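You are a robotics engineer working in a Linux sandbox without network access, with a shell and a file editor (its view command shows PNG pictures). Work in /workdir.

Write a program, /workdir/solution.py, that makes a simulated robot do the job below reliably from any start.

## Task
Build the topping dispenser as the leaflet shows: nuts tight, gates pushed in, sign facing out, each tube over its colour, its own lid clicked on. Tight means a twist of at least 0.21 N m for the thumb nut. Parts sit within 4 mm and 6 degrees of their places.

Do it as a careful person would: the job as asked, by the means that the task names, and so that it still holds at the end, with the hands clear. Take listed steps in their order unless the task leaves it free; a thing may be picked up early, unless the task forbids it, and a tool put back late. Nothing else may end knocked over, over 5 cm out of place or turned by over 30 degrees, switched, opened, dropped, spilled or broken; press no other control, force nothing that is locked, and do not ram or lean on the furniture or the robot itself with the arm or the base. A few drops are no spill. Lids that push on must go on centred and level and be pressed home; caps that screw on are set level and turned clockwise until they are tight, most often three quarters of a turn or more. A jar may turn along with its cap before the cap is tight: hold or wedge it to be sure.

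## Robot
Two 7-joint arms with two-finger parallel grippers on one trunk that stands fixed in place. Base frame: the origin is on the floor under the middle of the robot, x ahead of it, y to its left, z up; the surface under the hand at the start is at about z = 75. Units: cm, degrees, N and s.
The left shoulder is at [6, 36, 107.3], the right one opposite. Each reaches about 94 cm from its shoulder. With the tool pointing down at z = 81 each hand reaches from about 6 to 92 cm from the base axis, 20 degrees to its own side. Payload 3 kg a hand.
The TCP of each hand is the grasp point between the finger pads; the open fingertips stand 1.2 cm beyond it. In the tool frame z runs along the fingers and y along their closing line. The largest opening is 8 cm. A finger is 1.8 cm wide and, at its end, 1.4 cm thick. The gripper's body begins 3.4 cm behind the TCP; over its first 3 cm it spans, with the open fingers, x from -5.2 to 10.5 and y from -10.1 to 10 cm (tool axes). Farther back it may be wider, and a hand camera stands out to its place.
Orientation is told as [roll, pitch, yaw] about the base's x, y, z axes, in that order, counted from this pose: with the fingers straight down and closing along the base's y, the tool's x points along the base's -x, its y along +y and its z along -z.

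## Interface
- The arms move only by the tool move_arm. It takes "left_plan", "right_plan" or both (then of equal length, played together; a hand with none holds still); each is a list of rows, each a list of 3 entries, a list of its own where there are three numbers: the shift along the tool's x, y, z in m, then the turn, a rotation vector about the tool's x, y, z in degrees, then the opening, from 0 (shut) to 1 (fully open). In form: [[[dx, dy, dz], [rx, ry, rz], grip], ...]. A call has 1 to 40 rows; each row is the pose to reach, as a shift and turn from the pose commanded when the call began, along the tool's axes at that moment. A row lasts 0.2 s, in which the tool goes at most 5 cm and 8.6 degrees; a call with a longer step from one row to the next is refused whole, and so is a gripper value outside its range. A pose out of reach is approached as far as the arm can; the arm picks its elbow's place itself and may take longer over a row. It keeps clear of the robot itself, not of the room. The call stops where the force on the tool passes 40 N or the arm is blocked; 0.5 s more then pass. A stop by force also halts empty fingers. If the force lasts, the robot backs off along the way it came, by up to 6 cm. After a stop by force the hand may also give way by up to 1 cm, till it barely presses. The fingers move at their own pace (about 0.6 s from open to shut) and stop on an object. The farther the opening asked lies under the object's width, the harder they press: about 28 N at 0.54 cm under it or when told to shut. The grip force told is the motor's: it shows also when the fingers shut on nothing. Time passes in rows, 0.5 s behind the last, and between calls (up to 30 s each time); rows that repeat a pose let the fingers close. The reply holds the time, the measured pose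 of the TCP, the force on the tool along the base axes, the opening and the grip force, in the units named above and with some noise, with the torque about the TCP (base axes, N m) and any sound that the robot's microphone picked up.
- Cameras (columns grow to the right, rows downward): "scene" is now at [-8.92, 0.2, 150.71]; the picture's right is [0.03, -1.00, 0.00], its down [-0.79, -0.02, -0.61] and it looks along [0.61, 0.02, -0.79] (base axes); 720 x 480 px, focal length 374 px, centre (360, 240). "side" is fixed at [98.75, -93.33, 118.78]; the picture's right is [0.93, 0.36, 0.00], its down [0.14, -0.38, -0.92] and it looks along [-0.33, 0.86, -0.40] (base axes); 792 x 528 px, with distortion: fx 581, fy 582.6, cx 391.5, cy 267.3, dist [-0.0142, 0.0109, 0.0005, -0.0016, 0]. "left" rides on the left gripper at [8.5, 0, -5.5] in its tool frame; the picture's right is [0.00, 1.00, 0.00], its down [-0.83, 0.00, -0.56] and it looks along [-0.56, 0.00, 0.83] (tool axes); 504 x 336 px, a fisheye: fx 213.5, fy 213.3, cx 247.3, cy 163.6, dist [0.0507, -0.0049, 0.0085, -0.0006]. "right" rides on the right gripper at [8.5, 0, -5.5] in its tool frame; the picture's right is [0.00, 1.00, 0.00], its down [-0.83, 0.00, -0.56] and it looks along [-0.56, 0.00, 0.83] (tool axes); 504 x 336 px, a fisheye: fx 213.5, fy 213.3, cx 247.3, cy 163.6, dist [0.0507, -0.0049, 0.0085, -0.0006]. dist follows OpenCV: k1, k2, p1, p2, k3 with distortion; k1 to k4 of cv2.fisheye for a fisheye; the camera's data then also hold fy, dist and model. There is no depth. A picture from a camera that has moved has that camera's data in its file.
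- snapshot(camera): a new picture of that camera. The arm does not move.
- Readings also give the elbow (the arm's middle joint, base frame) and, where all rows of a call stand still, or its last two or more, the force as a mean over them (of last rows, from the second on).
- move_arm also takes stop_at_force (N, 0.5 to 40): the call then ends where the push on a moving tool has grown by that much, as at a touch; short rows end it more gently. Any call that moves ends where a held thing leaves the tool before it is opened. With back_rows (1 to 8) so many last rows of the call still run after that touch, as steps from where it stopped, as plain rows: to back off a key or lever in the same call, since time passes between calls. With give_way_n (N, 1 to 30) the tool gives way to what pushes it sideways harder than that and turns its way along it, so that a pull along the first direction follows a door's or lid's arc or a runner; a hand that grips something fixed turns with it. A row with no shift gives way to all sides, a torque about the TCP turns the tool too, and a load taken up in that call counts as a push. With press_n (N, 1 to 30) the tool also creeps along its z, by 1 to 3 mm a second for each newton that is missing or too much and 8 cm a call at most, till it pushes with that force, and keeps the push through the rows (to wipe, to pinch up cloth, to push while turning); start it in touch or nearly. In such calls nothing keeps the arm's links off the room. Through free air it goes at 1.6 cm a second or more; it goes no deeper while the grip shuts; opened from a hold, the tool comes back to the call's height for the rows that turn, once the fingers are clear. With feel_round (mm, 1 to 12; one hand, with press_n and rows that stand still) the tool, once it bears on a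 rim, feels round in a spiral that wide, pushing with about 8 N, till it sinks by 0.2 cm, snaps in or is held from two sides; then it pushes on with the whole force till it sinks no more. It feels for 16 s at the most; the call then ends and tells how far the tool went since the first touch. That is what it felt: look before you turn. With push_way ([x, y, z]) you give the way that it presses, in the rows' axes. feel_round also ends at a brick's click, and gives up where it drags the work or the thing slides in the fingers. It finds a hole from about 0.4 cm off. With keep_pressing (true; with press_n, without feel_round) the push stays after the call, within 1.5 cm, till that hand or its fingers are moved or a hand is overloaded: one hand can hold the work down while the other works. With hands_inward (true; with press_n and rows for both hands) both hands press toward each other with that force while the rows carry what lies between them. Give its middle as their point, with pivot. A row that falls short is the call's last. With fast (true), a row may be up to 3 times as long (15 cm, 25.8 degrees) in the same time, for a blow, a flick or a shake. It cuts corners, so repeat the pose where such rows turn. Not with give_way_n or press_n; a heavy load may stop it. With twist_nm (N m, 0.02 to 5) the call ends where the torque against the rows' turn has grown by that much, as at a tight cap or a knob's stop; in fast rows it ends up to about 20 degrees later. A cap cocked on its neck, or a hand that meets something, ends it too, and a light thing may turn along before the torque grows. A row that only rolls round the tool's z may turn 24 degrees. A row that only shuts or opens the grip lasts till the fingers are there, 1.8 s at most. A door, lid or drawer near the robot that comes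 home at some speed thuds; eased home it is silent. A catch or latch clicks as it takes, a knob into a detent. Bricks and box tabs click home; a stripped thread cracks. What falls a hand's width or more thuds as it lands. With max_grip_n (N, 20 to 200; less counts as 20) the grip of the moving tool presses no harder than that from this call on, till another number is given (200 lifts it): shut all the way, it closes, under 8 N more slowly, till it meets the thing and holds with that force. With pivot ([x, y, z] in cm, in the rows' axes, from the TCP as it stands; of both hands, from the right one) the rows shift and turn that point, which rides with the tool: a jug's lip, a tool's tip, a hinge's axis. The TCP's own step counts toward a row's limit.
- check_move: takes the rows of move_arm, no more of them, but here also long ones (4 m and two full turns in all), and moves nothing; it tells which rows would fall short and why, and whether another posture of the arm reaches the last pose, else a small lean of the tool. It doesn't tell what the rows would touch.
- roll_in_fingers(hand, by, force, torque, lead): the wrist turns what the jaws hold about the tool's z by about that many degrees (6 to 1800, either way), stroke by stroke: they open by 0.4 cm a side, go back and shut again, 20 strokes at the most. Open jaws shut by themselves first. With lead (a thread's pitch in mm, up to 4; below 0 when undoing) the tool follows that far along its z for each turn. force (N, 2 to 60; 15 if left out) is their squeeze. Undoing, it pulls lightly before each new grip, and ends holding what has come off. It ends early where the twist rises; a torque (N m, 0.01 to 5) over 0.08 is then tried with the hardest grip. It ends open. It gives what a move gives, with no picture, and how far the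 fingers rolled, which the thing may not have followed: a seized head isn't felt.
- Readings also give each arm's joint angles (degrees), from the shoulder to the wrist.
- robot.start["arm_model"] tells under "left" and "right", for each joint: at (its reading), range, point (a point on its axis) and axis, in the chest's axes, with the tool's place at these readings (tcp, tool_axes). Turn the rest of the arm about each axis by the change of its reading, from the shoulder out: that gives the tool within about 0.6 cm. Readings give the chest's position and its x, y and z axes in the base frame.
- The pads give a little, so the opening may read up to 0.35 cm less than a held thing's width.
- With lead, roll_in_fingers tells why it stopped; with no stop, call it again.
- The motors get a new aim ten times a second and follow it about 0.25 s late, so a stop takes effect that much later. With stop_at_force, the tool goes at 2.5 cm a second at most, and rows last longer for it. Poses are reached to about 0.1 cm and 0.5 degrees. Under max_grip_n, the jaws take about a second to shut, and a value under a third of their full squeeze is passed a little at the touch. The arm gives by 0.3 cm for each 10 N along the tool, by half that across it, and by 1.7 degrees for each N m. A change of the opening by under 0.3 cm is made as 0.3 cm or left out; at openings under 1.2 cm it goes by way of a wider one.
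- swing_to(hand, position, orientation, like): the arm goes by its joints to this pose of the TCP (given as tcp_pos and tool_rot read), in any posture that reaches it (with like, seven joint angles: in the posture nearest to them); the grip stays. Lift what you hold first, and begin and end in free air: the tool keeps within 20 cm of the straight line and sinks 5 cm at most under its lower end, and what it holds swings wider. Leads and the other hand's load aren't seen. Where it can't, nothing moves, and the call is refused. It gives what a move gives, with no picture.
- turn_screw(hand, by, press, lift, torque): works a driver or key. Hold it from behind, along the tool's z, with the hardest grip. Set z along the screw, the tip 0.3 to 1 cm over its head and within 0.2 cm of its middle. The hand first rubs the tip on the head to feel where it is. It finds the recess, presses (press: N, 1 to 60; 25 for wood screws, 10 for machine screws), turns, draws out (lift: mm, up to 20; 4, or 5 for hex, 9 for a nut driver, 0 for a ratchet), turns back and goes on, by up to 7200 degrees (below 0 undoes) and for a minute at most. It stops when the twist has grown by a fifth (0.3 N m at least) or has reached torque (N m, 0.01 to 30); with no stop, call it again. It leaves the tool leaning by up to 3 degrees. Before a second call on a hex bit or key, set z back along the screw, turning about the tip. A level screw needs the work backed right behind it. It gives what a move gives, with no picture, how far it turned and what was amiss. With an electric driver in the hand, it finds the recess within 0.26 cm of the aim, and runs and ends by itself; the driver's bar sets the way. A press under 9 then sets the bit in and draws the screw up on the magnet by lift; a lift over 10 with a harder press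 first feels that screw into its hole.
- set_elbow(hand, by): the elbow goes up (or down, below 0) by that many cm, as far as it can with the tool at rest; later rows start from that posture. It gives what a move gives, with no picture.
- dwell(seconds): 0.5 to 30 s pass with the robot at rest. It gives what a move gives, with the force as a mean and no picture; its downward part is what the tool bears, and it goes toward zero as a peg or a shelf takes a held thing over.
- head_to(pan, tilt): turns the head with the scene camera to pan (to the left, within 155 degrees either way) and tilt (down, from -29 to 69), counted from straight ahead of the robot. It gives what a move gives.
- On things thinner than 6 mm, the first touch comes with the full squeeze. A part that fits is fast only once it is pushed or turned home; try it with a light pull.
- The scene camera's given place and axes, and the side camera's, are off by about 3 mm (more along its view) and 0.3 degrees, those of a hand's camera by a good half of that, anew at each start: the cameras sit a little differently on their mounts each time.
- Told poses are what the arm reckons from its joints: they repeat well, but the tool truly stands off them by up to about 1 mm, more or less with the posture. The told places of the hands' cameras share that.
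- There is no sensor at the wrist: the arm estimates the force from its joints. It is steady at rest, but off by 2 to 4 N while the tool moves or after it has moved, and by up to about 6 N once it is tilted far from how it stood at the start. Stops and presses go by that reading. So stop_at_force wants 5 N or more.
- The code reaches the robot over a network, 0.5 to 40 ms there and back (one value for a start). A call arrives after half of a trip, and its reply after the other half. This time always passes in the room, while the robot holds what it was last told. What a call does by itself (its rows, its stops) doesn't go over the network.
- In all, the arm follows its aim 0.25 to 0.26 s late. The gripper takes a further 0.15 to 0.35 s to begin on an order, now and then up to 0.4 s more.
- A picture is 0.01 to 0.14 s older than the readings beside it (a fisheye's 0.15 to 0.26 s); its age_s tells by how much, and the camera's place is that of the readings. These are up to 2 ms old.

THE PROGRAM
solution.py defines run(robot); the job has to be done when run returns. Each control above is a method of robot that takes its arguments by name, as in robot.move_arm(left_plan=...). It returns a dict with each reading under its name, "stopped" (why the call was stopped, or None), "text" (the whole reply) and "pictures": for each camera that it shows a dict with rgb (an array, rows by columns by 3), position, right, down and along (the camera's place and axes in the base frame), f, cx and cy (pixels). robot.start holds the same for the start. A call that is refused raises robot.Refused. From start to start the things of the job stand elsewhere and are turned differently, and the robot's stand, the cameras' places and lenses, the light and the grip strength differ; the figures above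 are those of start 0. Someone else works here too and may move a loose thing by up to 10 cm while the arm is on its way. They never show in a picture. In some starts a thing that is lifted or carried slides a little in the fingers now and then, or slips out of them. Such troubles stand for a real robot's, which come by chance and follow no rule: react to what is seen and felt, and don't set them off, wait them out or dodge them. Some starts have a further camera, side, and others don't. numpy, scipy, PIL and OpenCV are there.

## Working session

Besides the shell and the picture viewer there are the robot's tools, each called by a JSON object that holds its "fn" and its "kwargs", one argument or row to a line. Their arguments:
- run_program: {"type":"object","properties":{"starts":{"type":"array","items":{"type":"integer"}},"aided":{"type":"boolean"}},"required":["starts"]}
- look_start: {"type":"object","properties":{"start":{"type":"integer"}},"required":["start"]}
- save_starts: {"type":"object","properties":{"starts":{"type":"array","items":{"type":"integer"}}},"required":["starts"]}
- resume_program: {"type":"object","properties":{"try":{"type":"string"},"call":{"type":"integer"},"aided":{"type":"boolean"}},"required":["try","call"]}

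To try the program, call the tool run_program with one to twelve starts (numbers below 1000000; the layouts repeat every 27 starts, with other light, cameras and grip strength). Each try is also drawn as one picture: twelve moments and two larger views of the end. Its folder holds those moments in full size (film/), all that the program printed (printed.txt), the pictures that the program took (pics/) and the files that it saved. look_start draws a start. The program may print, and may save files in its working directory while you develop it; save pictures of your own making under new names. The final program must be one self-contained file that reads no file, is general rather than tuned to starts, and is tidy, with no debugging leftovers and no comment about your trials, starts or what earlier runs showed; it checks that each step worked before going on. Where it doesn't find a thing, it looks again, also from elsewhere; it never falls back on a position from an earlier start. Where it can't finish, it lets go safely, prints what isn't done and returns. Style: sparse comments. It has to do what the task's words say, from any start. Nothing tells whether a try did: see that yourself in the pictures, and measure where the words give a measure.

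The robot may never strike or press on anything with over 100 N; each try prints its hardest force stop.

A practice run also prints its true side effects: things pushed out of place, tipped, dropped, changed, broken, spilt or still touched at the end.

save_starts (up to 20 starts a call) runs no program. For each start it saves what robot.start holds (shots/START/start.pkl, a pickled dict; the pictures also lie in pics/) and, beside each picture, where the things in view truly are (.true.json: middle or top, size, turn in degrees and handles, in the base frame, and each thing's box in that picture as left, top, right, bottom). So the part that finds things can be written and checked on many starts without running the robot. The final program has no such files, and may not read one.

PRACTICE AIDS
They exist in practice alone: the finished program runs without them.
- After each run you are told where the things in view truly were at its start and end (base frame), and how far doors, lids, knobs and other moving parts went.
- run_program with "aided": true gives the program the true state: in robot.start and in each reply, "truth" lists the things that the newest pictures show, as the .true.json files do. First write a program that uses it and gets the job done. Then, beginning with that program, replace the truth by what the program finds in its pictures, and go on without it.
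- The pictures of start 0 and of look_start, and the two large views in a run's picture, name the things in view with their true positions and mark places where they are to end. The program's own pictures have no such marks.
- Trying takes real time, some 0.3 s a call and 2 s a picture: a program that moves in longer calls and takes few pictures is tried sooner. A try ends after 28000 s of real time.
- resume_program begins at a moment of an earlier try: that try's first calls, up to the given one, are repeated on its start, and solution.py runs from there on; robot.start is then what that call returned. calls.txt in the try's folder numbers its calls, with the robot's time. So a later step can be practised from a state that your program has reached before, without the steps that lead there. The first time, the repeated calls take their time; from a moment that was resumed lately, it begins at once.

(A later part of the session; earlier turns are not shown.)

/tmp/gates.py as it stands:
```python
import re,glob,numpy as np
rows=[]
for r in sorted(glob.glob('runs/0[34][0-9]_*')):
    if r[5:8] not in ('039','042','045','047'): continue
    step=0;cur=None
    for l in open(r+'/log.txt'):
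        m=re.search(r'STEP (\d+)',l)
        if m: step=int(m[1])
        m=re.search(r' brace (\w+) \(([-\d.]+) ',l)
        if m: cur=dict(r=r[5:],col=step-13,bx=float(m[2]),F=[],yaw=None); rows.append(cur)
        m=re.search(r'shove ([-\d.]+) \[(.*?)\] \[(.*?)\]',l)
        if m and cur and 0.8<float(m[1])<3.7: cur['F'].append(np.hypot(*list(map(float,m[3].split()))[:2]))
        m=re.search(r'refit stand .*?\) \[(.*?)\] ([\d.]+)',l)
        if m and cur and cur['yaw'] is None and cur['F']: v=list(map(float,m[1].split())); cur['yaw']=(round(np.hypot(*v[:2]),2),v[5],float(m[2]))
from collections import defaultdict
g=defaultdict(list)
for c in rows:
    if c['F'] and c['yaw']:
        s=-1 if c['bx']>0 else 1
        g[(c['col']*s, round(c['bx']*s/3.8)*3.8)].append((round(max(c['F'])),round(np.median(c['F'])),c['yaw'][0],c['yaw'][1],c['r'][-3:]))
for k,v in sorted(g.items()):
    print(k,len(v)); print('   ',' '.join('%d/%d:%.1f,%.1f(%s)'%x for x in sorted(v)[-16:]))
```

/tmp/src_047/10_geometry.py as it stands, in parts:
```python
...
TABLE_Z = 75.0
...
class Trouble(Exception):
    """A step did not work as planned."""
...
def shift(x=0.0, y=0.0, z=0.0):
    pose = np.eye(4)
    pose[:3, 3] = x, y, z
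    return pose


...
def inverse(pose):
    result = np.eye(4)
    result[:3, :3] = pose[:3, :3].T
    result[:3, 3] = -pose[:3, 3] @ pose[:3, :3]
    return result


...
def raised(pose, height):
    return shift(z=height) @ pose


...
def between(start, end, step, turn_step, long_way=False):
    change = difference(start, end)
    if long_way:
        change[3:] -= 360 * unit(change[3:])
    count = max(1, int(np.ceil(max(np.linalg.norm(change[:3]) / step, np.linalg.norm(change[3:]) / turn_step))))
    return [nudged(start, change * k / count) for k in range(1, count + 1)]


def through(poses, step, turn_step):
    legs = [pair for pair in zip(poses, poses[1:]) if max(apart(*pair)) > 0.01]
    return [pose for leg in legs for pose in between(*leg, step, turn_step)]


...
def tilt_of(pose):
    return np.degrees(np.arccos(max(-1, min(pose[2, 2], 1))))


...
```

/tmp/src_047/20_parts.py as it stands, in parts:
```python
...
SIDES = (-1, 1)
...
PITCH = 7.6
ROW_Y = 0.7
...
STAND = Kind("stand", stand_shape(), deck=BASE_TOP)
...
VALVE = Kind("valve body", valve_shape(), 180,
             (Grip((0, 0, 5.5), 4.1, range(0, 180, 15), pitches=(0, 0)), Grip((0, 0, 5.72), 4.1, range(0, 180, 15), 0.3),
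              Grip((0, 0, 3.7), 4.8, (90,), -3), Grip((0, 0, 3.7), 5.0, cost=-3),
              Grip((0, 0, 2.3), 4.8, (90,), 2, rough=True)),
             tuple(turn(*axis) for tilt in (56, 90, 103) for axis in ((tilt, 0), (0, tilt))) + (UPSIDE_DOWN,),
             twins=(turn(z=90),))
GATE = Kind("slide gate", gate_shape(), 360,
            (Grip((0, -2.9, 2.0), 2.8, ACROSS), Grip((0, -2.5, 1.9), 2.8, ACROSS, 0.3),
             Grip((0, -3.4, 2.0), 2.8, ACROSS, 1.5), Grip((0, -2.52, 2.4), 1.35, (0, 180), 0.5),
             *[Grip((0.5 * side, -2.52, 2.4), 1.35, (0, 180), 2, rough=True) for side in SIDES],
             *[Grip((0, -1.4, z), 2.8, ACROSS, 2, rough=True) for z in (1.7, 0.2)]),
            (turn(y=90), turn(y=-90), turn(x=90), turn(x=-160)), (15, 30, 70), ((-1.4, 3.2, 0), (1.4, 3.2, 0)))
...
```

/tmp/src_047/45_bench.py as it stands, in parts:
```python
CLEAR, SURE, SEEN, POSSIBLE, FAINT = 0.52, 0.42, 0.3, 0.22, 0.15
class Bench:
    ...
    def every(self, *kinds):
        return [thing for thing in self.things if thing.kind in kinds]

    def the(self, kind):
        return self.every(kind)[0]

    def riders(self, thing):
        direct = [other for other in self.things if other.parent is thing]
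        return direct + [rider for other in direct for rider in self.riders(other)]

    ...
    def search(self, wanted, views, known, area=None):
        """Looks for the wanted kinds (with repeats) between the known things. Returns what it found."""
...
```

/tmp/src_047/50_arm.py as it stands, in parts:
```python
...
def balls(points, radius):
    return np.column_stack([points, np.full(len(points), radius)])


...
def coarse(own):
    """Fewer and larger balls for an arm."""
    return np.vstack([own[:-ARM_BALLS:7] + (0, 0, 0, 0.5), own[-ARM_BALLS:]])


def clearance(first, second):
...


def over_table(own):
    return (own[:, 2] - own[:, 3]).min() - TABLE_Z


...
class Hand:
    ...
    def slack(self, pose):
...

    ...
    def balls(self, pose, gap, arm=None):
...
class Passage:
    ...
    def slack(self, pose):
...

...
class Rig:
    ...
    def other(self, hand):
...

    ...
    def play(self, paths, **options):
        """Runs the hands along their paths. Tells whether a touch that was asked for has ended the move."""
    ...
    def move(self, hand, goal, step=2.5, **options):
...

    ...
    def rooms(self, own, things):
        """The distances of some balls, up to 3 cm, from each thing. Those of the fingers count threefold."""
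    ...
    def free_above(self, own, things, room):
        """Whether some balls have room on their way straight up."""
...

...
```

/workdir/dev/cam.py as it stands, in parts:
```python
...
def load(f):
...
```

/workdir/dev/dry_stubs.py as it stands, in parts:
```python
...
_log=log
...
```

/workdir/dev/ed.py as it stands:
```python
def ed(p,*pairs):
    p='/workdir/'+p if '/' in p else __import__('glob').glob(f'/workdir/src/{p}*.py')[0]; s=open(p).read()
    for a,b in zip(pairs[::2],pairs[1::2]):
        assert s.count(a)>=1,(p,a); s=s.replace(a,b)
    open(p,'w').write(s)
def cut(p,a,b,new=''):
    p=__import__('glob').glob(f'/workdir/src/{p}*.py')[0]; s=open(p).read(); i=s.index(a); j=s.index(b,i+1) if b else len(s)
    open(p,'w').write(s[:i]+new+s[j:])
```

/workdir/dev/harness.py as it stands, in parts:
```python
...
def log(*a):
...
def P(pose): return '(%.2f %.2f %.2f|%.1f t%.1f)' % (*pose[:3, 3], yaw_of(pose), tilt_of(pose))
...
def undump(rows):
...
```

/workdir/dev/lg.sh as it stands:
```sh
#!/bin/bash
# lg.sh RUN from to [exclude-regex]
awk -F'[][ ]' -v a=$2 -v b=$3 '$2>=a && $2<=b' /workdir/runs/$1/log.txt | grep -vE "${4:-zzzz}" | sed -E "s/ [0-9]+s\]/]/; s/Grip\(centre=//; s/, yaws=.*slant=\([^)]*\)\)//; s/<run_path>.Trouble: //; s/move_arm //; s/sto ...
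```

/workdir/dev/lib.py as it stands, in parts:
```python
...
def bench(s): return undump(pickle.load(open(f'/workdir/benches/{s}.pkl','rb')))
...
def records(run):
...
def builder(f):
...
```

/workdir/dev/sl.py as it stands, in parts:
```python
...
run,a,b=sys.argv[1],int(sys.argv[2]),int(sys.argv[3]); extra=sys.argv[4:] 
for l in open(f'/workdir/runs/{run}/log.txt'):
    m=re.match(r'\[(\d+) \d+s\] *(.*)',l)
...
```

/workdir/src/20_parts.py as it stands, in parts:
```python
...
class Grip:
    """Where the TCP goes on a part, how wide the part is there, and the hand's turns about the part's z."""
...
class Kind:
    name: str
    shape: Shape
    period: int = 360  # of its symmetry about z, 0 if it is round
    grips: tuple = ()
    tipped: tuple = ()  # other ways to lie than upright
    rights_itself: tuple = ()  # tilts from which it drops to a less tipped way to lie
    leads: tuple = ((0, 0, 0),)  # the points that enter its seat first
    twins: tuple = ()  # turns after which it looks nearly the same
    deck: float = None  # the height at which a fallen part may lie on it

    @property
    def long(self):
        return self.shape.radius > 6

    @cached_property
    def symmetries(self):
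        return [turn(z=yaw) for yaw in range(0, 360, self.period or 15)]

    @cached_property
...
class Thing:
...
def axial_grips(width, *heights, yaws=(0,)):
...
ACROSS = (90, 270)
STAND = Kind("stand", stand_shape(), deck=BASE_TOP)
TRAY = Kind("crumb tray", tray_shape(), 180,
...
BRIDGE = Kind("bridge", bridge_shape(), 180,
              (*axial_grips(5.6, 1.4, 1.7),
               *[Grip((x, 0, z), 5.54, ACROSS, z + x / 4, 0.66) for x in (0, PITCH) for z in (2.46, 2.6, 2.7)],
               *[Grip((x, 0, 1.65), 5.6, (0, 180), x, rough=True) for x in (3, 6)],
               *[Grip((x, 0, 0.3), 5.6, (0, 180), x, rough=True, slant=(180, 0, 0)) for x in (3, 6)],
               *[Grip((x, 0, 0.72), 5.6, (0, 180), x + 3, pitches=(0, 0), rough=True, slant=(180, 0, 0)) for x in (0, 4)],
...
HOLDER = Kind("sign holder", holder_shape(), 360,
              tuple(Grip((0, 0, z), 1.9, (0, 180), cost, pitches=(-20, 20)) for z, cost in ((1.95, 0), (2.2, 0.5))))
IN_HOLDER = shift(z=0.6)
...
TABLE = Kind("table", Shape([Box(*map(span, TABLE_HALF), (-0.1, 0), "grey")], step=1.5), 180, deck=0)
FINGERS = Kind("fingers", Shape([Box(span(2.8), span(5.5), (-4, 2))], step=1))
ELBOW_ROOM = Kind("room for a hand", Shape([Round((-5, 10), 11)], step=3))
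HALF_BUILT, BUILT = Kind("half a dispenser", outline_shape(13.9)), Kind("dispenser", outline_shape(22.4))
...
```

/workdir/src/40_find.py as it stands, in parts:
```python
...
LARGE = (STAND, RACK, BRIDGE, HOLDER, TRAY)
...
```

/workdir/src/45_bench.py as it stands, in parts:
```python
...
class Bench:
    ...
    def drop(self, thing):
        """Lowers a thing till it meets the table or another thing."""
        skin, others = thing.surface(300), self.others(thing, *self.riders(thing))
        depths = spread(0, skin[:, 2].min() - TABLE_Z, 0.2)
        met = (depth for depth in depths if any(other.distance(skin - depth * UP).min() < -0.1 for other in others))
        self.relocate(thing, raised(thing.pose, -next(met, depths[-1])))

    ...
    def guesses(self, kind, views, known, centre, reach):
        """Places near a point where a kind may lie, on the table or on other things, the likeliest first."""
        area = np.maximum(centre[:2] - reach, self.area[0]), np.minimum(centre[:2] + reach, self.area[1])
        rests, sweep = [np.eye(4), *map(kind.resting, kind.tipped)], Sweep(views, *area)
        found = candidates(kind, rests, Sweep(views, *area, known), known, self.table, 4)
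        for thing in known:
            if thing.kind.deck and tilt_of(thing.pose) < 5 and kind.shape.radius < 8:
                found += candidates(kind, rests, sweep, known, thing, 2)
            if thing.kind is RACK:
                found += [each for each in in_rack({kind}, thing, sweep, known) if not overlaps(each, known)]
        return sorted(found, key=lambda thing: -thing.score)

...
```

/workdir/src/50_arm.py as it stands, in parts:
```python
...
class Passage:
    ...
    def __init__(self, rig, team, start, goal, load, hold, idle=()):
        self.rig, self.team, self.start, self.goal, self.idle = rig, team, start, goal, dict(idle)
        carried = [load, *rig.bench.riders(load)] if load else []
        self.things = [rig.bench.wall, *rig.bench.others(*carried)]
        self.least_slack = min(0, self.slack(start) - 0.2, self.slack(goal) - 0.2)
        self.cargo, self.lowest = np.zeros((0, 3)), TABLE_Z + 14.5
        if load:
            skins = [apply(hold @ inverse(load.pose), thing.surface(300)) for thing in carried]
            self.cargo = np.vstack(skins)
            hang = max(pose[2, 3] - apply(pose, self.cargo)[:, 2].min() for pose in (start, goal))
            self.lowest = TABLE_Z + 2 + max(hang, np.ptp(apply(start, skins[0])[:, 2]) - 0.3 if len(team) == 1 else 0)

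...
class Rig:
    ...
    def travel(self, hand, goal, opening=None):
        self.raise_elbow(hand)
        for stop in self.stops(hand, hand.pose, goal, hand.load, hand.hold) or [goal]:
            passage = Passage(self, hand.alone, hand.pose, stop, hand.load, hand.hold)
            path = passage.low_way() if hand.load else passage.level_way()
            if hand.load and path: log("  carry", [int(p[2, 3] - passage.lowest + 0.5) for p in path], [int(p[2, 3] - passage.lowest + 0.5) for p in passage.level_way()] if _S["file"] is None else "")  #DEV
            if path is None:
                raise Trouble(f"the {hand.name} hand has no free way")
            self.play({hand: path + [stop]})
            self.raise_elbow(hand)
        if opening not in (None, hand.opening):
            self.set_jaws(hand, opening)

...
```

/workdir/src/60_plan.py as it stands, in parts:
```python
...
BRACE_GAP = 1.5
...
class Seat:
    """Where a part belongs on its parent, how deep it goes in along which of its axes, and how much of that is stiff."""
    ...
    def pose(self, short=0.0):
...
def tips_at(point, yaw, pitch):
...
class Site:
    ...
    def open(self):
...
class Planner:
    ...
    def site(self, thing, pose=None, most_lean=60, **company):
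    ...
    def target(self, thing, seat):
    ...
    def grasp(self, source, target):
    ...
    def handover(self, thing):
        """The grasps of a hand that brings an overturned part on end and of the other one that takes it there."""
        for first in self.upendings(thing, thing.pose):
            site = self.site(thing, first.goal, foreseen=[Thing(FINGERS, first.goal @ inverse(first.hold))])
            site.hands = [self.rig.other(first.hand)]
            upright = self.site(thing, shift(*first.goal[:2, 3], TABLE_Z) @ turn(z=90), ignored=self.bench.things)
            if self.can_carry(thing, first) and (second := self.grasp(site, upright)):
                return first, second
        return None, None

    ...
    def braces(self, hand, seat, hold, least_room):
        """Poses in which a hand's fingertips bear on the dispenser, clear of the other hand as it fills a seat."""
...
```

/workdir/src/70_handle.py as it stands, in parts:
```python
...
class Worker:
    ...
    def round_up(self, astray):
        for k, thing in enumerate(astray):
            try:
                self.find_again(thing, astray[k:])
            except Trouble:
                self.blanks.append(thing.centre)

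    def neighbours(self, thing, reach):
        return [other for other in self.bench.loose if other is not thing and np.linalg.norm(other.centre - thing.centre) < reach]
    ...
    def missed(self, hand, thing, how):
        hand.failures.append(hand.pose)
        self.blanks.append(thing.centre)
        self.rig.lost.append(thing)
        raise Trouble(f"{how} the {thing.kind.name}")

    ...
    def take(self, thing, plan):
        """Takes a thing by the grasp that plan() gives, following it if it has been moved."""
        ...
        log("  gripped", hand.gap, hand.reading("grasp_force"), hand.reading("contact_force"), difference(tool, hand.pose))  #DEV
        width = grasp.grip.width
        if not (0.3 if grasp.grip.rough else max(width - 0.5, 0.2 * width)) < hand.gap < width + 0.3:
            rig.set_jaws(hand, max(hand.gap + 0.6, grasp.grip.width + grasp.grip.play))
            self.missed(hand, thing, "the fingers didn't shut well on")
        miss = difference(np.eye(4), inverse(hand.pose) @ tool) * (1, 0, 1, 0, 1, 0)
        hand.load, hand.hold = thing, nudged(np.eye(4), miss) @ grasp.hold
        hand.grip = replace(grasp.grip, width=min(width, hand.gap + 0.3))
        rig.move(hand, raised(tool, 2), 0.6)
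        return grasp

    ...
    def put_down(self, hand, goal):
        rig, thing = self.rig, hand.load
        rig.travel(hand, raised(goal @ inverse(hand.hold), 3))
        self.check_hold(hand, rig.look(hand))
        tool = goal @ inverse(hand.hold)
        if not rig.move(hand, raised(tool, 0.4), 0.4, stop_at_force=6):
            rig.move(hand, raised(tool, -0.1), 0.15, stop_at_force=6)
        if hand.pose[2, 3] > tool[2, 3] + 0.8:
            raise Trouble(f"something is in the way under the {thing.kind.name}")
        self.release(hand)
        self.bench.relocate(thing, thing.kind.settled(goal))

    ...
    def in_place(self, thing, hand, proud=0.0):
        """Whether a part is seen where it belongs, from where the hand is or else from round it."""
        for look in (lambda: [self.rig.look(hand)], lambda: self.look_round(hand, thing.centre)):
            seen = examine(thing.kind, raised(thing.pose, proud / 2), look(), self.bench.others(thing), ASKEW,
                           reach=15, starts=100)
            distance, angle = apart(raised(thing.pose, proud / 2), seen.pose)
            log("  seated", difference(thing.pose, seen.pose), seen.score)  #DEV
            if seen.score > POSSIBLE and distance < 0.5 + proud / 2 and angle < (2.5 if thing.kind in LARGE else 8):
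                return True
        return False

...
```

```bash
cd /workdir && cat > /tmp/e8.py <<'E'
exec(open('/workdir/dev/ed.py').read())
ed('60','''            site = self.site(thing, first.goal, foreseen=[Thing(FINGERS, first.goal @ inverse(first.hold))])
            site.hands = [self.rig.other(first.hand)]
''','''            site = self.site(thing, first.goal)
            site.hands, site.grips = [self.rig.other(first.hand)], OFF_CENTRE
            site.turns = site.turns[[int(first.take[0, 3] > 0)]]  # the half that the first hand leaves free
''')
cut('20','FINGERS = ','ELBOW_ROOM')
ed('20','''               *[Grip((x, 0, 1.65), 5.6, (0, 180), x, rough=True) for x in (3, 6)],
''','','(*axial_grips(5.6, 1.4, 1.7),','(*axial_grips(5.6, 1.4, 1.7), *OFF_CENTRE,','STAND = Kind(','OFF_CENTRE = (Grip((3, 0, 1.65), 5.6, (0, 180), 3, rough=True),)\nSTAND = Kind(')
E
python /tmp/e8.py; timeout 12 python -u /tmp/t4.py 2>&1 | head -8; cat dev/dry.py | head -60
```

```text
== 047_start164
handover False open True 0.4s
stopover ('right', (6, 0, 0.3), '(77.52 -7.57 76.90|-108.0 t180.0)', '(55.26 -38.64 76.60|150.0 t180.0)') 5.0s
handover True open True 0.9s
15.348719196646522 right (3, 0, 0.3) (76.00 0.00 93.70|-90.0 t90.0)
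14.451752168436133 left (3, 0, 1.65) (76.00 0.00 75.00|90.0 t0.0)
(57.86 -40.14 76.90|150.0 t150.0) (76.00 -0.30 96.70|-90.0 t120.0) (76.00 1.65 96.70|90.0 t128.0) -0.9478356981047384 [  17.19   44.5     0.     78.63   71.38   60.82 -113.6 ] [  17.4    42.87    0.     79.05   62.11   58.3  -107.82]
== 047_start165
"""dry.py STATE|layout...: runs the planning and motion logic on a kinematic stand-in, with perfect sight."""
exec(open('/workdir/dev/lib.py').read())
VERB='-v' in sys.argv; _S['quiet']=not VERB
class Dry(FakeRobot):
    width=0
    def answer(s,**k): return dict(stopped=None,text='',**k)
    def put(s,h,pose,q):
        s.rig.reply.update({h.name+'_tcp_pos':pose[:3,3].copy(),h.name+'_tool_rot':Rotation.from_matrix((pose@FINGERS_DOWN)[:3,:3]).as_euler('xyz',True),h.name+'_joint angles':q})
    def move_arm(s,**a):
        s.calls+=1
        for h in s.rig.hands:
            rows=a.get(h.name+'_plan')
            if not rows: continue
            p0=last=h.pose; q=h.reading('joint angles')
            for d,r,g in rows:
                pose=p0@shift(*np.array(d)*100)@turn(*r); dd,da=apart(last,pose); last=pose; s.rows+=1
                assert dd<5 and da<8.6,('long row',dd,da)
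                for _ in range(2):
                    tool,pts,ax=h.chain(q); J=np.vstack([np.radians(np.cross(ax,tool[:3,3]-pts)).T,ax.T]); q=q+J.T@np.linalg.solve(J@J.T+1e-4*np.eye(6),difference(tool,pose))
                s.put(h,pose,q); T=[s.rig.bench.wall]+s.rig.bench.others(h.load,*[t for t in s.rig.bench.every(SIGN) if s.rig.other(h).load is t])
                if dd>.01 or da>.1:
                    own=h.balls(pose,h.gap,(pts[3],pts[4],ax[4]*np.sign(ax[4]@(pts[4]-pts[3])))); rm=s.rig.rooms(own,T)
                    if rm.min()<-.05 and not (g==0 and T[rm.argmin()].kind in (STAND,*LIDS) and not h.load) and T[rm.argmin()].kind is not SIGN: log('HIT',T[rm.argmin()].kind.name,rm.min(),own[(T[rm.argmin()].distance(own[:,:3])-own[:,3]).argmin(),3],h.gap,[(f.name,f.lineno) for f in traceback.extract_stack()[4:-3]]); s.hits[(_S['step'],T[rm.argmin()].kind.name)]=round(min(rm.min(),s.hits.get((_S['step'],T[rm.argmin()].kind.name),0)),1)
            s.rig.reply[h.name+'_finger_gap']=g*8 if g else s.width
        return s.answer()
    def set_elbow(s,hand,by):
        h=s.rig.hands[hand=='right']; s.put(h,h.pose,np.array(h.posture(h.pose)[0])); return s.answer()
    def swing_to(s,hand,**a): return s.set_elbow(hand,0)
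    def roll_in_fingers(s,hand,**a): s.rig.reply[hand+'_finger_gap']=3.75; return {'stopped':'torque asked for','text':'','fingers rolled':2200}
    def dwell(s,**a): return s.answer()
Rig.call=_call; Rig.look=lambda s,h:None
Worker.refit=lambda *a,**k:True; Worker.check_hold=lambda *a,**k:None; examine=lambda kind,pose,*a,**k:Thing(kind,pose)
exec(open('/workdir/dev/dry_stubs.py').read())
def dry(name):
    R=_S['R']=Dry(); R.calls=R.rows=0; R.hits={}; t0=time.time(); _S['step']=-1
    if '/' in name: B=builder(name); first=int(name[-2:])
    else:
        B=Builder(FakeRobot()); b=B.bench=B.rig.bench=bench(name); B.planner=Planner(B.rig); first=1
        if not b.every(SIGN): b.things.append(Thing(SIGN,b.the(HOLDER).pose@IN_HOLDER))
        sg=[t for t in truth(name) if 'sign' in t['name']][0]
        if abs(wrapped(yaw_of(b.the(HOLDER).pose)-sg['yaw']))>90: b.the(HOLDER).pose=b.the(HOLDER).pose@turn(z=180)
        b.the(SIGN).pose=b.the(HOLDER).pose@IN_HOLDER; b.the(SIGN).parent=b.the(HOLDER)
        for t in b.things:
            if t.kind in SMALL+LARGE and tilt_of(t.pose)<5: t.pose[2,3]=75+(.65 if t.pose[2,3]>75.35 else 0)
    R.rig=B.rig; B.rig.robot=R
    if '/' not in name:
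        for h in B.rig.hands: R.put(h,h.rest,np.array(h.posture(h.rest)[0]))
    out='ok'; notes=R.notes=[]
    for k,(nm,step) in enumerate(B.steps()):
        if k<first or k>LAST: continue
        _S['step']=k; log('STEP',k,nm); tag=name.split('/')[-1].split('_')[0]
        if tag!='state' and not os.environ.get('NOSAVE'): pickle.dump(_state(B),open('/workdir/runs/dry/%s_%02d.pkl'%(tag,k),'wb'))
        try: B.persist(step)
        except Trouble as e:
            out='FAIL %d %s: %s [%s]'%(k,nm,e,' '.join(f.name for f in traceback.extract_tb(e.__traceback__)[2:]))
            if VERB: traceback.print_exc()
            break
    print(name,out,'calls',R.calls,'rows',R.rows,'%.0fs'%(time.time()-t0),' '.join(notes),' '.join('!%d:%s%.1f'%(a,b,v) for (a,b),v in R.hits.items()),flush=True); return B
LAST=int(os.environ.get('LAST',99))
if __name__=='__main__':
```

```bash
cd /workdir && sed -i 's/int(first.take\[0, 3\] > 0)/int(inverse(first.hold)[0, 3] > 0)/' src/60_plan.py && timeout 9 python -u /tmp/t4.py 2>&1 | sed -n 7p; cat dev/dry_stubs.py; python build.py runs/047_start164/state_06.pkl 6
```

```text
(57.86 -40.14 76.90|150.0 t150.0) (76.00 -0.30 96.70|-90.0 t120.0) (76.00 1.65 90.70|90.0 t128.0) 0.9065387974201153 [  17.19   44.5     0.     78.63   71.38   60.82 -113.6 ] [  17.67   48.13    0.     78.38   64.84   56.05 -112.58]
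_take=Worker.take
def _t(s,thing,plan):
    def p():
        g=plan()
        if g: s.rig.robot.width=g.grip.width
        return g
    return _take(s,thing,p)
Worker.take=_t
_relay=Worker.relay
def _r(s,thing,plan): s.rig.robot.notes.append('relay:%d:%s'%(_S['step'],thing.kind.name.split()[-1])); return _relay(s,thing,plan)
Worker.relay=_r
Worker.look_round=lambda *a:[]
Builder.read_sign=lambda *a:None
Builder.squeeze=lambda s,team,sign:100*(15-abs(list(team.values())[0][0,3]))
_dp=Builder.draw_post
def _d(s,draw):
    side,course=draw.side,draw.course; s.rig.robot.width=1.8; a=s.bench.the(STAND).pose; ok=_dp(s,draw); b=s.bench.the(STAND).pose
    s.rig.robot.notes.append('%s%.0f/%.0f'%(course.__name__[0],np.linalg.norm(post_of(a,side)-post_of(b,side)),apart(a,b)[1])); return ok
Builder.draw_post=_d
_log=log
def log(*a):
    if a[0]=='TROUBLE' or a[0]=='  no way': _S['R'].notes.append('<%d:%s>'%(_S['step'],str(a[1])[-22:]))
    _log(*a)
Worker.sticking_out=lambda *a:0
Rig.look=lambda s,h:type('V',(),dict(sees=lambda *a:np.zeros(1)))()
if os.environ.get('ONCE'): ATTEMPTS=1
Worker.bears_down=lambda *a:True
3239 lines
```

```bash
cd /workdir && for f in $(grep -l "holder has slipped" runs/0[34]*/log.txt); do echo $f; grep -B4 -A2 "holder has slipped" $f | grep -v "DROP" | cut -c1-330 | sed -E "s/'//g; s/T \[[^]]*\]//" | grep -E "carry|move_arm" | tail -3; done 2>&1 | head -40
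```

```text
runs/036_start85/log.txt
[228 633s]     move_arm {} left [68.48, 9.93, 78.98] F [-1.0, 0.1, -0.1]  gap 0.31 left joints allow a turn about the tools z of: [170.0, -220.0] | stopped in row 4 (left hand): the held thing left the tool; the commanded pose is now the measured one
[229 635s]     move_arm {max_grip_n: 200} left [68.49, 9.94, 78.96] F [-1.1, 0.1, 0.1]  gap 1.30 left joints allow a turn about the tools z of: [170.0, -220.0]
[232 639s]     move_arm {max_grip_n: 200} left [46.61, 15.34, 95.0] F [-0.9, 1.1, 0.6]  gap 8.00 left joints allow a turn about the tools z of: [210.0, -120.0]
runs/039_start122/log.txt
[1040 3410s]     move_arm {max_grip_n: 200} right [60.55, -23.72, 76.99] F [-0.3, 0.0, 3.5]  gap 1.80 right joints allow a turn about the tools z of: [220.0, -180.0] | stops so far: 1, the hardest at 42 N | stopped in row 1 (right hand): the force on the tool passed its limit at 42 N (the readings are fro
[1041 3411s]     move_arm {} right [60.52, -23.72, 77.8] F [0.7, -0.1, -2.5]  gap 1.80 right joints allow a turn about the tools z of: [220.0, -180.0] | stops so far: 1, the hardest at 42 N | stopped in row 2 (right hand): the held thing left the tool; the commanded pose is now the measured one
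[1042 3412s]     move_arm {max_grip_n: 200} right [60.53, -23.73, 77.78] F [0.8, -0.2, -2.0]  gap 2.81 right joints allow a turn about the tools z of: [220.0, -180.0] | stops so far: 1, the hardest at 42 N
runs/040_start0/log.txt
[1491 5635s]     move_arm {max_grip_n: 20} right [45.33, -36.01, 80.15] F [1.9, 0.2, -0.7]  gap 0.00 right joints allow a turn about the tools z of: [70.0, -340.0] | stops so far: 4, the hardest at 81 N
[1492 5635s]     move_arm {max_grip_n: 200} right [45.33, -36.01, 80.15] F [1.9, 0.1, -0.8]  gap 1.00 right joints allow a turn about the tools z of: [70.0, -340.0] | stops so far: 4, the hardest at 81 N
[1495 5641s]     move_arm {max_grip_n: 200} right [62.09, -8.12, 107.97] F [0.8, 0.4, -2.0]  gap 7.97 right joints allow a turn about the tools z of: [120.0, -240.0] | stops so far: 4, the hardest at 81 N
runs/040_start1/log.txt
[1656 5713s]   carry [0, 0, 0, 0, 1, 1, 1, 1] 
[1658 5716s]     move_arm {max_grip_n: 20} right [42.73, -27.67, 79.96] F [1.7, 0.0, -1.6]  gap 0.07 right joints allow a turn about the tools z of: [240.0, -170.0]
[1659 5717s]     move_arm {max_grip_n: 200} right [42.73, -27.67, 79.96] F [1.8, 0.1, -1.5]  gap 1.07 right joints allow a turn about the tools z of: [240.0, -170.0]
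runs/040_start11/log.txt
[1309 4594s]   carry [0, 0, 0, 0, 1, 1, 1, 1] 
[1311 4597s]     move_arm {max_grip_n: 20} right [48.45, -28.19, 79.98] F [0.7, -1.2, -1.6]  gap 0.00 right joints allow a turn about the tools z of: [240.0, -170.0]
[1312 4598s]     move_arm {max_grip_n: 200} right [48.45, -28.19, 79.98] F [0.7, -1.1, -1.6]  gap 1.00 right joints allow a turn about the tools z of: [240.0, -170.0]
runs/040_start14/log.txt
[1398 4602s]   carry [0, 0, 0, 1, 1, 1] 
[1400 4605s]     move_arm {max_grip_n: 20} right [46.83, -27.71, 80.0] F [0.4, -1.4, 1.4]  gap 0.00 right joints allow a turn about the tools z of: [240.0, -180.0] | stops so far: 3, the hardest at 46 N
[1401 4606s]     move_arm {max_grip_n: 200} right [46.83, -27.71, 80.0] F [0.3, -1.4, 1.5]  gap 1.01 right joints allow a turn about the tools z of: [240.0, -180.0] | stops so far: 3, the hardest at 46 N
runs/040_start16/log.txt
[422 1828s]   carry [2, 2, 3, 2, 2, 2, 2, 1] 
[424 1831s]     move_arm {max_grip_n: 20} right [50.42, -28.77, 80.81] F [1.5, -0.7, -1.0]  gap 0.00 right joints allow a turn about the tools z of: [240.0, -180.0] | stops so far: 1, the hardest at 40 N
[425 1832s]     move_arm {max_grip_n: 200} right [50.42, -28.77, 80.81] F [1.7, -0.6, -1.1]  gap 1.00 right joints allow a turn about the tools z of: [240.0, -180.0] | stops so far: 1, the hardest at 40 N
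runs/040_start17/log.txt
[46 319s]   carry [0, 0, 0, 0, 0, 1, 1, 1, 1, 1, 1] 
[48 323s]     move_arm {max_grip_n: 20} left [59.49, 34.57, 79.5] F [-0.8, -1.4, -0.4]  gap 0.00 left joints allow a turn about the tools z of: [290.0, -120.0]
[49 324s]     move_arm {max_grip_n: 200} left [59.49, 34.57, 79.5] F [-0.8, -1.3, -0.4]  gap 1.00 left joints allow a turn about the tools z of: [290.0, -120.0]
runs/040_start19/log.txt
[1713 6615s]   carry [0, 0, 0, 1, 1, 1] 
[1715 6618s]     move_arm {max_grip_n: 20} right [48.37, -24.83, 79.93] F [0.5, 1.4, 0.6]  gap 0.00 right joints allow a turn about the tools z of: [240.0, -170.0]
[1716 6619s]     move_arm {max_grip_n: 200} right [48.37, -24.83, 79.93] F [0.4, 1.4, 0.7]  gap 1.01 right joints allow a turn about the tools z of: [240.0, -170.0]
runs/040_start3/log.txt
[1374 4989s]   carry [0, 0, 1, 1, 1] 
[1375 4991s]     move_arm {} right [43.54, -22.12, 79.95] F [4.0, -1.3, 1.0]  gap 0.00 right joints allow a turn about the tools z of: [230.0, -190.0] | stopped in row 6 (right hand): the held thing left the tool; the commanded pose is now the measured one
[1376 4992s]     move_arm {max_grip_n: 200} right [43.55, -22.11, 79.96] F [3.0, -0.4, 1.9]  gap 1.01 right joints allow a turn about the tools z of: [230.0, -190.0]
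```

```bash
cd /workdir && for f in $(grep -l "holder has slipped" runs/04[2-7]*/log.txt); do echo $f; grep -B3 "holder has slipped" $f | cut -c1-300 | sed -E "s/'//g; s/T \[[^]]*\]//; s/(left|right) joints allow[^|]*//" | grep -E "carry|move_arm" | tail -2 | cut -c1-160; grep -A40 "holder has slipped" $f | grep -m1 searched | cut -c1-160; done 2>&1 | head -30; python /tmp/gates.py 2>&1 | tail -22 | cut -c1-150
```

```text
runs/042_start141/log.txt
[933 3783s]     move_arm {max_grip_n: 200} right [48.03, -28.14, 76.94] F [-1.9, 0.1, 1.2]  gap 1.80 
[934 3783s]     move_arm {} right [47.99, -28.21, 78.94] F [-0.7, -0.6, 0.4]  gap 0.00 | stopped in row 4 (right hand): the held thing left the tool; the comman
[953 3854s]   searched sign holder [ 47.98 -28.23  75.8 ] [('(47.98 -28.23 75.02|97.7 t0.4)', 1.0), ('(48.02 -28.18 75.00|-81.5 t0.0)', 0.68)]
runs/042_start142/log.txt
[1160 4467s]   carry [0, 0, 0, 0, 0, 0, 0, 0, 0, 0, 0, 0, 0, 1, 1, 1, 1, 1, 1, 1, 1, 1, 1, 1, 1, 1, 1, 1] 
[1161 4468s]     move_arm {} left [68.61, 9.51, 79.24] F [2.0, 1.9, -2.6]  gap 0.00 | stopped in row 1 (left hand): the held thing left the tool; the commanded 
[1176 4516s]   searched sign holder [68.61  9.49 75.83] [('(68.61 9.50 75.05|82.3 t0.5)', 1.0), ('(68.64 9.47 75.00|-98.1 t0.0)', 0.69)]
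runs/047_start167/log.txt
[1035 4064s]   carry [0, 0, 0, 1, 1, 1, 1] 
[1036 4066s]     move_arm {} right [44.02, -28.44, 79.99] F [0.6, 0.2, 0.1]  gap 0.00 | stopped in row 7 (right hand): the held thing left the tool; the command
[1053 4108s]   searched sign holder [ 44.02 -28.44  76.62] [('(44.04 -28.48 75.02|90.1 t0.5)', 1.0), ('(49.62 -28.58 75.00|97.7 t0.0)', 0.47)]
(0, -15.2) 43
    14/12:0.1,0.2(153) 14/13:0.0,0.1(127) 14/13:0.1,-0.1(126) 15/14:0.0,-0.1(148) 15/14:0.0,0.1(161) 15/14:0.1,0.2(134) 16/15:0.0,-0.1(141) 16/15:0.1,
(1, -15.2) 20
    10/10:0.1,0.2(157) 11/9:0.1,0.0(125) 11/9:0.1,0.1(148) 11/10:0.1,0.2(147) 12/11:0.1,0.3(163) 13/12:0.1,0.2(127) 13/12:0.1,-0.1(179) 14/12:0.1,0.5(
(1, -7.6) 67
    15/14:0.2,0.6(131) 16/15:0.0,0.0(139) 16/15:0.0,0.1(122) 16/15:0.0,0.1(150) 16/16:0.0,-0.2(123) 16/16:0.0,-0.2(159) 17/14:0.1,-0.3(157) 18/16:0.0,
```

```bash
cd /workdir && cat > /tmp/e9.py <<'E'
exec(open('/workdir/dev/ed.py').read())
ed('70','''            if seen.score > POSSIBLE and distance < 0.5 + proud / 2 and angle < (2.5 if thing.kind in LARGE else 8):
''','''            sway = np.linalg.norm(thing.kind.shape.skin @ (seen.pose - thing.pose)[:3, :3].T, axis=1).max()
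            if seen.score > POSSIBLE and distance < 0.5 + proud / 2 and angle < 8 and (sway < 0.6 or thing.kind not in LARGE):
''','''                rig.lost.append(thing)
                raise Trouble(f"there is no way to take''','''                self.blanks.append(thing.centre)
                rig.lost.append(thing)
                raise Trouble(f"there is no way to take''',
'rig.move(hand, raised(tool, 2), 0.6)','rig.move(hand, raised(tool, thing.kind.lift), 0.6)',
'raised(goal @ inverse(hand.hold), 3))','raised(goal @ inverse(hand.hold), 1.5 * thing.kind.lift))')
ed('20','''    deck: float = None  # the height at which a fallen part may lie on it
''','''    deck: float = None  # the height at which a fallen part may lie on it
    lift: float = 2.0  # the height over the table at which it is carried
''','for z, cost in ((1.95, 0), (2.2, 0.5))))','for z, cost in ((1.95, 0), (2.2, 0.5))),\n              lift=0.7)')
ed('50','self.lowest = TABLE_Z + 2 + max(hang','self.lowest = TABLE_Z + load.kind.lift + max(hang',
'''            self.play({hand: path + [stop]})
''','''            if hand.load and self.bench.riders(hand.load):
                path = through([hand.pose] + path, 1.2, 4)
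            self.play({hand: path + [stop]})
''')
ed('45','''        met = (depth for depth in''','''        met = (max(depth - 0.3, 0) for depth in''','tilt_of(thing.pose) < 5 and kind.shape.radius < 8:','tilt_of(thing.pose) < 5 and (not kind.long or thing.kind is STAND):')
E
python /tmp/e9.py; cat > /tmp/t7.py <<'E'
exec(open('/workdir/dev/lib.py').read())
B0=BRACES
for run in ['047_start158','047_start159','047_start160','047_start161','047_start162','047_start163','047_start168','047_start179']:
  for st,k in((12,-1),(13,0),(14,1)):
    try: b=builder(f'{run}/state_{st}')
    except Exception: continue
    pl=b.planner; stand=b.bench.the(STAND).pose; row=[]
    for BRACES in (B0,B0+tuple((x,ROW_Y,13.9,.5) for x in (PITCH+1.3,1.3,0))):
        seat=Seat(b.fitted[VALVE,k],shift(0,-.65,2.76),5.03,axis=(0,1,0),gripping=True)
        gs=[pl.grasp(pl.site(t),pl.target(t,seat)) for t in b.bench.every(GATE) if not t.parent]; gs=[g for g in gs if g]
        if not gs: row.append('-'); continue
        g=min(gs,key=lambda g:g.cost); h=b.rig.other(g.hand); t=next(pl.braces(h,seat,g.hold,.7),None)
        row.append(g.hand.name[0]+str(g.grip.width)+' '+(P(inverse(stand)@t) if t is not None else 'none'))
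    print(run[-3:],k,*row,flush=True)
E
timeout 120 python /tmp/t7.py
```

```text
158 -1 r2.8 (13.52 0.98 13.79|-30.0 t165.0) r2.8 (13.52 0.98 13.79|-30.0 t165.0)
158 0 - -
159 -1 - -
159 0 l2.8 (-14.21 0.70 13.88|180.0 t135.0) l2.8 (-14.21 0.70 13.88|180.0 t135.0)
159 1 l2.8 (-7.81 0.70 15.38|180.0 t135.0) l2.8 (-7.81 0.70 15.38|180.0 t135.0)
160 -1 - -
160 0 - -
160 1 - -
161 -1 - -
161 0 l2.8 (-14.21 0.70 13.88|180.0 t135.0) l2.8 (-14.21 0.70 13.88|180.0 t135.0)
161 1 l2.8 (-7.81 0.70 15.38|180.0 t135.0) l2.8 (-7.81 0.70 15.38|180.0 t135.0)
162 -1 - -
162 0 l2.8 (-14.21 0.70 13.88|180.0 t135.0) l2.8 (-14.21 0.70 13.88|180.0 t135.0)
```

```bash
cd /workdir && cat /tmp/gates.py | cut -c1-220; python /tmp/gates.py 2>&1 | awk '{ if (length($0)>150) print "   ..." substr($0,length($0)-260); else print }'; W=190 dev/lg.sh 047_start158 0 2000 'elbow|move_arm' | sed -n '/STEP 13/,/TROUBLE/p' | head -32
```

```text
import re,glob,numpy as np
rows=[]
for r in sorted(glob.glob('runs/0[34][0-9]_*')):
    if r[5:8] not in ('039','042','045','047'): continue
    step=0;cur=None
    for l in open(r+'/log.txt'):
        m=re.search(r'STEP (\d+)',l)
        if m: step=int(m[1])
        m=re.search(r' brace (\w+) \(([-\d.]+) ',l)
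        if m: cur=dict(r=r[5:],col=step-13,bx=float(m[2]),F=[],yaw=None); rows.append(cur)
        m=re.search(r'shove ([-\d.]+) \[(.*?)\] \[(.*?)\]',l)
        if m and cur and 0.8<float(m[1])<3.7: cur['F'].append(np.hypot(*list(map(float,m[3].split()))[:2]))
        m=re.search(r'refit stand .*?\) \[(.*?)\] ([\d.]+)',l)
        if m and cur and cur['yaw'] is None and cur['F']: v=list(map(float,m[1].split())); cur['yaw']=(round(np.hypot(*v[:2]),2),v[5],float(m[2]))
from collections import defaultdict
g=defaultdict(list)
for c in rows:
    if c['F'] and c['yaw']:
        s=-1 if c['bx']>0 else 1
        g[(c['col']*s, round(c['bx']*s/3.8)*3.8)].append((round(max(c['F'])),round(np.median(c['F'])),c['yaw'][0],c['yaw'][1],c['r'][-3:]))
for k,v in sorted(g.items()):
    print(k,len(v)); print('   ',' '.join('%d/%d:%.1f,%.1f(%s)'%x for x in sorted(v)[-16:]))
(0, -15.2) 43
   ...0.1(126) 15/14:0.0,-0.1(148) 15/14:0.0,0.1(161) 15/14:0.1,0.2(134) 16/15:0.0,-0.1(141) 16/15:0.1,-0.0(125) 16/15:0.1,0.3(155) 16/16:0.0,0.1(156) 17/16:0.0,-0.1(160) 18/17:0.0,0.4(128) 18/17:0.2,-0.1(135) 19/11:0.0,-0.1(142) 26/18:0.8,3.7(164) 32/22:1.4,4.7(158)
(1, -15.2) 20
   ...,0.1(148) 11/10:0.1,0.2(147) 12/11:0.1,0.3(163) 13/12:0.1,0.2(127) 13/12:0.1,-0.1(179) 14/12:0.1,0.5(160) 14/14:0.1,0.1(141) 15/14:0.1,0.2(168) 16/14:0.2,-0.7(139) 16/15:0.1,-0.3(162) 16/16:0.1,0.2(155) 17/16:0.0,-0.2(158) 17/16:0.2,-0.6(135) 19/16:0.2,0.4(145)
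(1, -7.6) 67
   ...0,0.1(122) 16/15:0.0,0.1(150) 16/16:0.0,-0.2(123) 16/16:0.0,-0.2(159) 17/14:0.1,-0.3(157) 18/16:0.0,-0.0(132) 18/16:0.3,-3.6(144) 18/17:0.0,0.1(142) 19/18:0.0,0.0(158) 23/22:0.2,-0.3(135) 26/8:0.4,1.9(159) 26/16:0.5,2.0(159) 27/6:0.0,0.2(159) 30/23:0.3,6.7(159)
[588] STEP 13 slide gate
[588] take slide gate (58.07 -72.18 75.00|-171.9 t0.0) right (0, -2.52, 2.4), width=1.35 lean 30 6.80
[590] refit tube (51.09 -71.02 75.00|0.0 t0.0) [-0.08 -0.15 0. 0. 0. 0. ] 0.66
[590] refit slide gate (58.02 -72.17 75.00|-172.2 t0.0) [-0.05 0.01 0. 0. 0. -0.34] 0.60
[592] refit tube (51.08 -70.99 75.00|0.0 t0.0) [-0.01 0.03 0. 0. 0. -0. ] 0.53
[592] refit slide gate (58.04 -72.18 75.00|-172.2 t0.0) [ 0.02 -0. 0. 0. 0. 0.03] 0.55
[599] gripped 1.40 17.6 [1.4 0.9 2.5] [-0.03 0.03 0.01 -0.06 -0.21 -0.07]
[600] carry [0, 0, 0, 0, 0, 0, 0, 1, 1, 1, 1, 1, 1, 1, 1] 
[602] hold [ 0.09 -0.02] 0.50 gap 1.40
[606] take slide gate (52.10 -26.24 75.00|180.0 t0.0) left (0, -3.4, 2.0), width=2.8 lean 0 3.51
[608] swing_to {hand: right, position: [46.0, -50.0, 112.0], orientation: [0, 0, 0], like: [-19.3, -23.67, 0.0, 135.37, 0.0, 68.3, -19.3]} right [45.96, -49.99, 112.0] F [1.2, 1.9, 1.0] gap 
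[612] refit slide gate (52.09 -26.70 75.00|179.8 t0.0) [-0.01 -0.46 0. 0. 0. -0.2 ] 0.62
[614] refit slide gate (52.12 -26.80 75.00|179.8 t0.0) [ 0.03 -0.11 0. 0. 0. 0.03] 0.59
[619] gripped 2.81 17.2 [ 0.1 -0.4 -1.6] [-0.02 0.03 -0.01 0. 0. -0.23]
[620] carry [0, 0, 0, 0, 0, 0, 0, 0, 4, 6, 6, 6, 6, 6, 6, 8, 10, 13, 15] 
[621] TROUBLE the slide gate has slipped
```

```bash
cd /workdir && W=170 dev/lg.sh 047_start158 640 2000 'elbow|move_arm|refit (tube|slide|thumb|brown|pink|green)|searched|swing_to|carry' | sed -n '/brace/,/TROUBLE/p' | head -36
```

```text
[686] brace right (-14.21 0.70 13.88|180.0 t135.0) [-0.25 0.66 -0.71]
[690] braced [ 0.08 -0.02 0.07 0.24 -0.06 0.14] [-3.3 0.7 29.4]
[692] hold [-0.12 -0. ] 0.49 SLID [ 0.15 0. 0.19 0. 4.22 -0. ] 0.57 SLID [ 0.16 -0.01 -0.14 0.04 -1.65 0.11] 0.54 SLID [-0.08 0. 0.67 0.01 -4.09 -0.05] 0.27 SLID [ 0.81 0
[694] hold [-0.03 -0. ] 0.60 gap 2.81
[694] refit valve body (45.33 8.50 83.40|110.9 t0.0) [ 0.15 -0.02 0. 0. 0. -0.02] 0.54
[700] shove 5.01 [-0.04 0.04 0.03 0.27] [ 1.5 -0.4 -1. ] [-3.6 0.1 30.2]
[701] shove 4.76 [ 0.02 -0. -0.03 -0.22] [-0.1 -0.5 -1.8] [-3.1 0.1 30. ]
[702] shove 4.51 [ 0.01 -0.14 0.03 0.27] [ 2.6 1. -1.3] [-2.9 1. 29.3]
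[703] shove 4.26 [-0.02 -0.15 0.09 -0.22] [ 5.4 1.1 -0.1] [-3.3 0.5 29.8]
[704] shove 4.01 [ 0.04 -0.13 0.08 0.08] [10.5 3.7 2.3] [-3.8 0.1 30.1]
[705] shove 3.67 [ 0.01 -0.34 0.1 -0.32] [17.1 6.2 2.2] [-4.5 -0.1 30.6]
[706] shove 3.20 [0.07 0.16 0.07 0.18] [12.4 6.7 2.7] [-3.8 4.1 30.7]
[707] shove 2.74 [ 0.08 -0.27 0.02 -0.02] [16.9 11.4 2.9] [-2.1 6.3 28.7]
[708] shove 2.28 [ 0.21 -0.18 0.03 -0.42] [16.6 18. 5.9] [-2.5 4.9 28.3]
[709] shove 1.82 [ 0.16 -0.07 0.18 0.18] [16.8 22.5 8.4] [-2.9 6.6 27.7]
[710] shove 1.35 [ 0.2 -0.09 0.19 0.37] [17.2 27.1 15.8] [-3.3 7.3 28. ]
[727] refit stand (44.50 8.45 75.00|115.6 t0.0) [-1.37 -0.26 0. 0. 0. 4.71] 0.30
[733] refit bridge (42.96 7.75 84.40|120.1 t0.0) [ 0.07 -0.13 0. 0. 0. 0.25] 0.51
[733] refit valve body (43.26 7.88 83.40|118.6 t0.0) [ 0.15 0.13 0. 0. 0. -1.53] 0.31
[733] sticks out [-0.55 -3.61 0. 0. 0. -2.8 ] 0.31
[736] brace right (-14.21 0.70 13.88|180.0 t135.0) [-0.35 0.61 -0.71]
[740] braced [ 0.02 0.03 0.07 0.16 -0.07 -0.03] [-6.9 -1.9 29.2]
[743] TROUBLE the fingers met something over the slide gate
[786] brace right (-14.59 0.70 13.78|-0.0 t120.0) [-0.44 0.75 -0.5 ]
[792] braced [ 0.19 0.14 0.04 0.24 -0.21 -0.01] [-0.4 3.5 29.4]
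[794] hold [-0.16 0.02] 0.36 gap 2.77
[796] hold [-0.01 -0.01] 0.31 SLID [ 0.13 -0.01 -0.35 0. 5.79 -0. ] 0.33 SLID [ 0.22 -0.01 -0.42 0.09 6.28 -0.05] 0.27 SLID [-0.3 0. 0.85 0. 0.31 -0.02] 0.05 SLID [ 0.48 
[796] refit valve body (43.23 7.79 83.40|119.8 t0.0) [ 0.14 0.04 0. 0. 0. -0.32] 0.16
[800] shove 5.00 [ 0.16 0.11 -0.38 -0.97] [ 0.3 -1.2 -1.6] [-0.7 2.8 28.6]
[801] shove 4.75 [-0.05 0.03 -0.03 -0.17] [-0.2 -1. -2.7] [-0.8 3. 28.4]
[802] shove 4.50 [-0.01 -0.01 0.03 0.13] [-0.5 0.4 -3. ] [-0.9 2.7 28.8]
[803] shove 4.25 [ 0.03 -0.01 0.01 0.03] [-0.3 1.2 -2.5] [-0.8 2.7 29. ]
[804] shove 4.00 [-0.03 0.04 -0.01 -0.07] [-0.3 1.4 -2.9] [-0.7 2.7 29. ]
[805] shove 3.67 [ 0.04 -0.1 0.03 0.23] [ 0.2 1. -3.2] [-0.8 2.7 29. ]
[806] shove 3.20 [-0.01 0.07 -0. -0.27] [-0.4 1.1 -1.3] [-0.9 2.6 29.1]
[807] shove 2.74 [ 0.04 0. -0. 0.13] [ 0.5 -0.2 0.1] [-0.8 2.7 29.3]
```

```bash
cd /workdir && cat > /tmp/t7.py <<'E'
exec(open('/workdir/dev/lib.py').read())
import re
for run in ['047_start158','047_start159','047_start160','047_start161','047_start163','047_start164']:
    b=builder(f'{run}/state_13'); rig=b.rig; R=records(run); L=open(f'/workdir/runs/{run}/log.txt').read(); L=L[L.index('STEP 13'):]
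    c=int(re.search(r'\[(\d+) \d+s\]\s+hold',L[L.index('braced'):]).group(1)); hand=rig.hands[R[c]['hand']=='right']; h=rig.other(hand)
    bb=undump(R[c]['things']); g=min(bb.every(GATE),key=lambda t:np.linalg.norm(t.centre-R[c]['tool'][:3,3])); hold=inverse(R[c]['tool'])@g.pose
    stand=b.bench.the(STAND).pose; seat=Seat(b.fitted[VALVE,0],shift(0,-.65,2.76),5.03,axis=(0,1,0),gripping=True)
    start,end=[seat.pose(s)@inverse(hold) for s in(seat.depth+1.5,-.5)]
    pusher=np.vstack([coarse(hand.balls(t,5)) for t in [raised(start,6),start,*between(start,end,3.6,5),raised(end,4)]]); things=[b.bench.wall,*b.bench.things]
    print(run,P(stand),hand.name,P(inverse(stand)@end))
    for x,y,z in((7.6,.7,13.9),(8.9,.7,13.9),(8.5,1.6,13.9),(7.6,2,13.9)):
        o=[]
        for side,yaw,pitch in itertools.product(SIDES,range(0,360,30),range(-60,61,15)):
            tool=stand@tips_at((side*x,y,z),yaw,pitch)
            if (tool[1,3]-stand[1,3])*h.side>0 and min(h.slack(tool),h.slack(raised(tool,8)))>1:
                room=clearance(np.vstack([coarse(h.balls(raised(tool,k),BRACE_GAP)) for k in(0,3)]),pusher)
                if room>-.5:
                    own=h.balls(raised(tool,.4),BRACE_GAP); o.append((room,yaw,pitch,min(over_table(own),*rig.rooms(own,things)),rig.free_above(own,things,.6)))
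        print('  ',x,y,*['%.1f y%d p%d r%.1f%s |'%(*e[:4],'' if e[4] else '!') for e in sorted(o)[::-1][:4]],flush=True)
E
timeout 60 python /tmp/t7.py
```

```text
047_start158 (45.95 8.71 75.00|111.0 t0.0) left (-0.01 -2.84 13.07|-90.0 t175.7)
   7.6 0.7
   8.9 0.7
   8.5 1.6
   7.6 2
047_start159 (63.32 3.79 75.00|87.8 t0.0) left (0.16 -2.75 13.18|90.2 t179.8)
   7.6 0.7
   8.9 0.7
   8.5 1.6
   7.6 2
047_start160 (57.68 0.38 75.00|71.7 t0.0) right (0.08 -2.81 13.19|-90.0 t178.5)
   7.6 0.7
   8.9 0.7
   8.5 1.6
   7.6 2
047_start161 (63.57 -2.72 75.00|88.1 t0.0) left (-0.03 -2.75 13.21|90.0 t179.9)
   7.6 0.7
   8.9 0.7
   8.5 1.6
   7.6 2
047_start163 (61.90 9.02 75.00|70.9 t0.0) right (0.00 -2.43 13.15|89.9 t169.9)
   7.6 0.7
   8.9 0.7
   8.5 1.6
   7.6 2
047_start164 (64.75 0.22 75.00|90.1 t0.0) left (0.10 -2.89 13.20|-90.0 t179.7)
   7.6 0.7
   8.9 0.7
   8.5 1.6
   7.6 2
```

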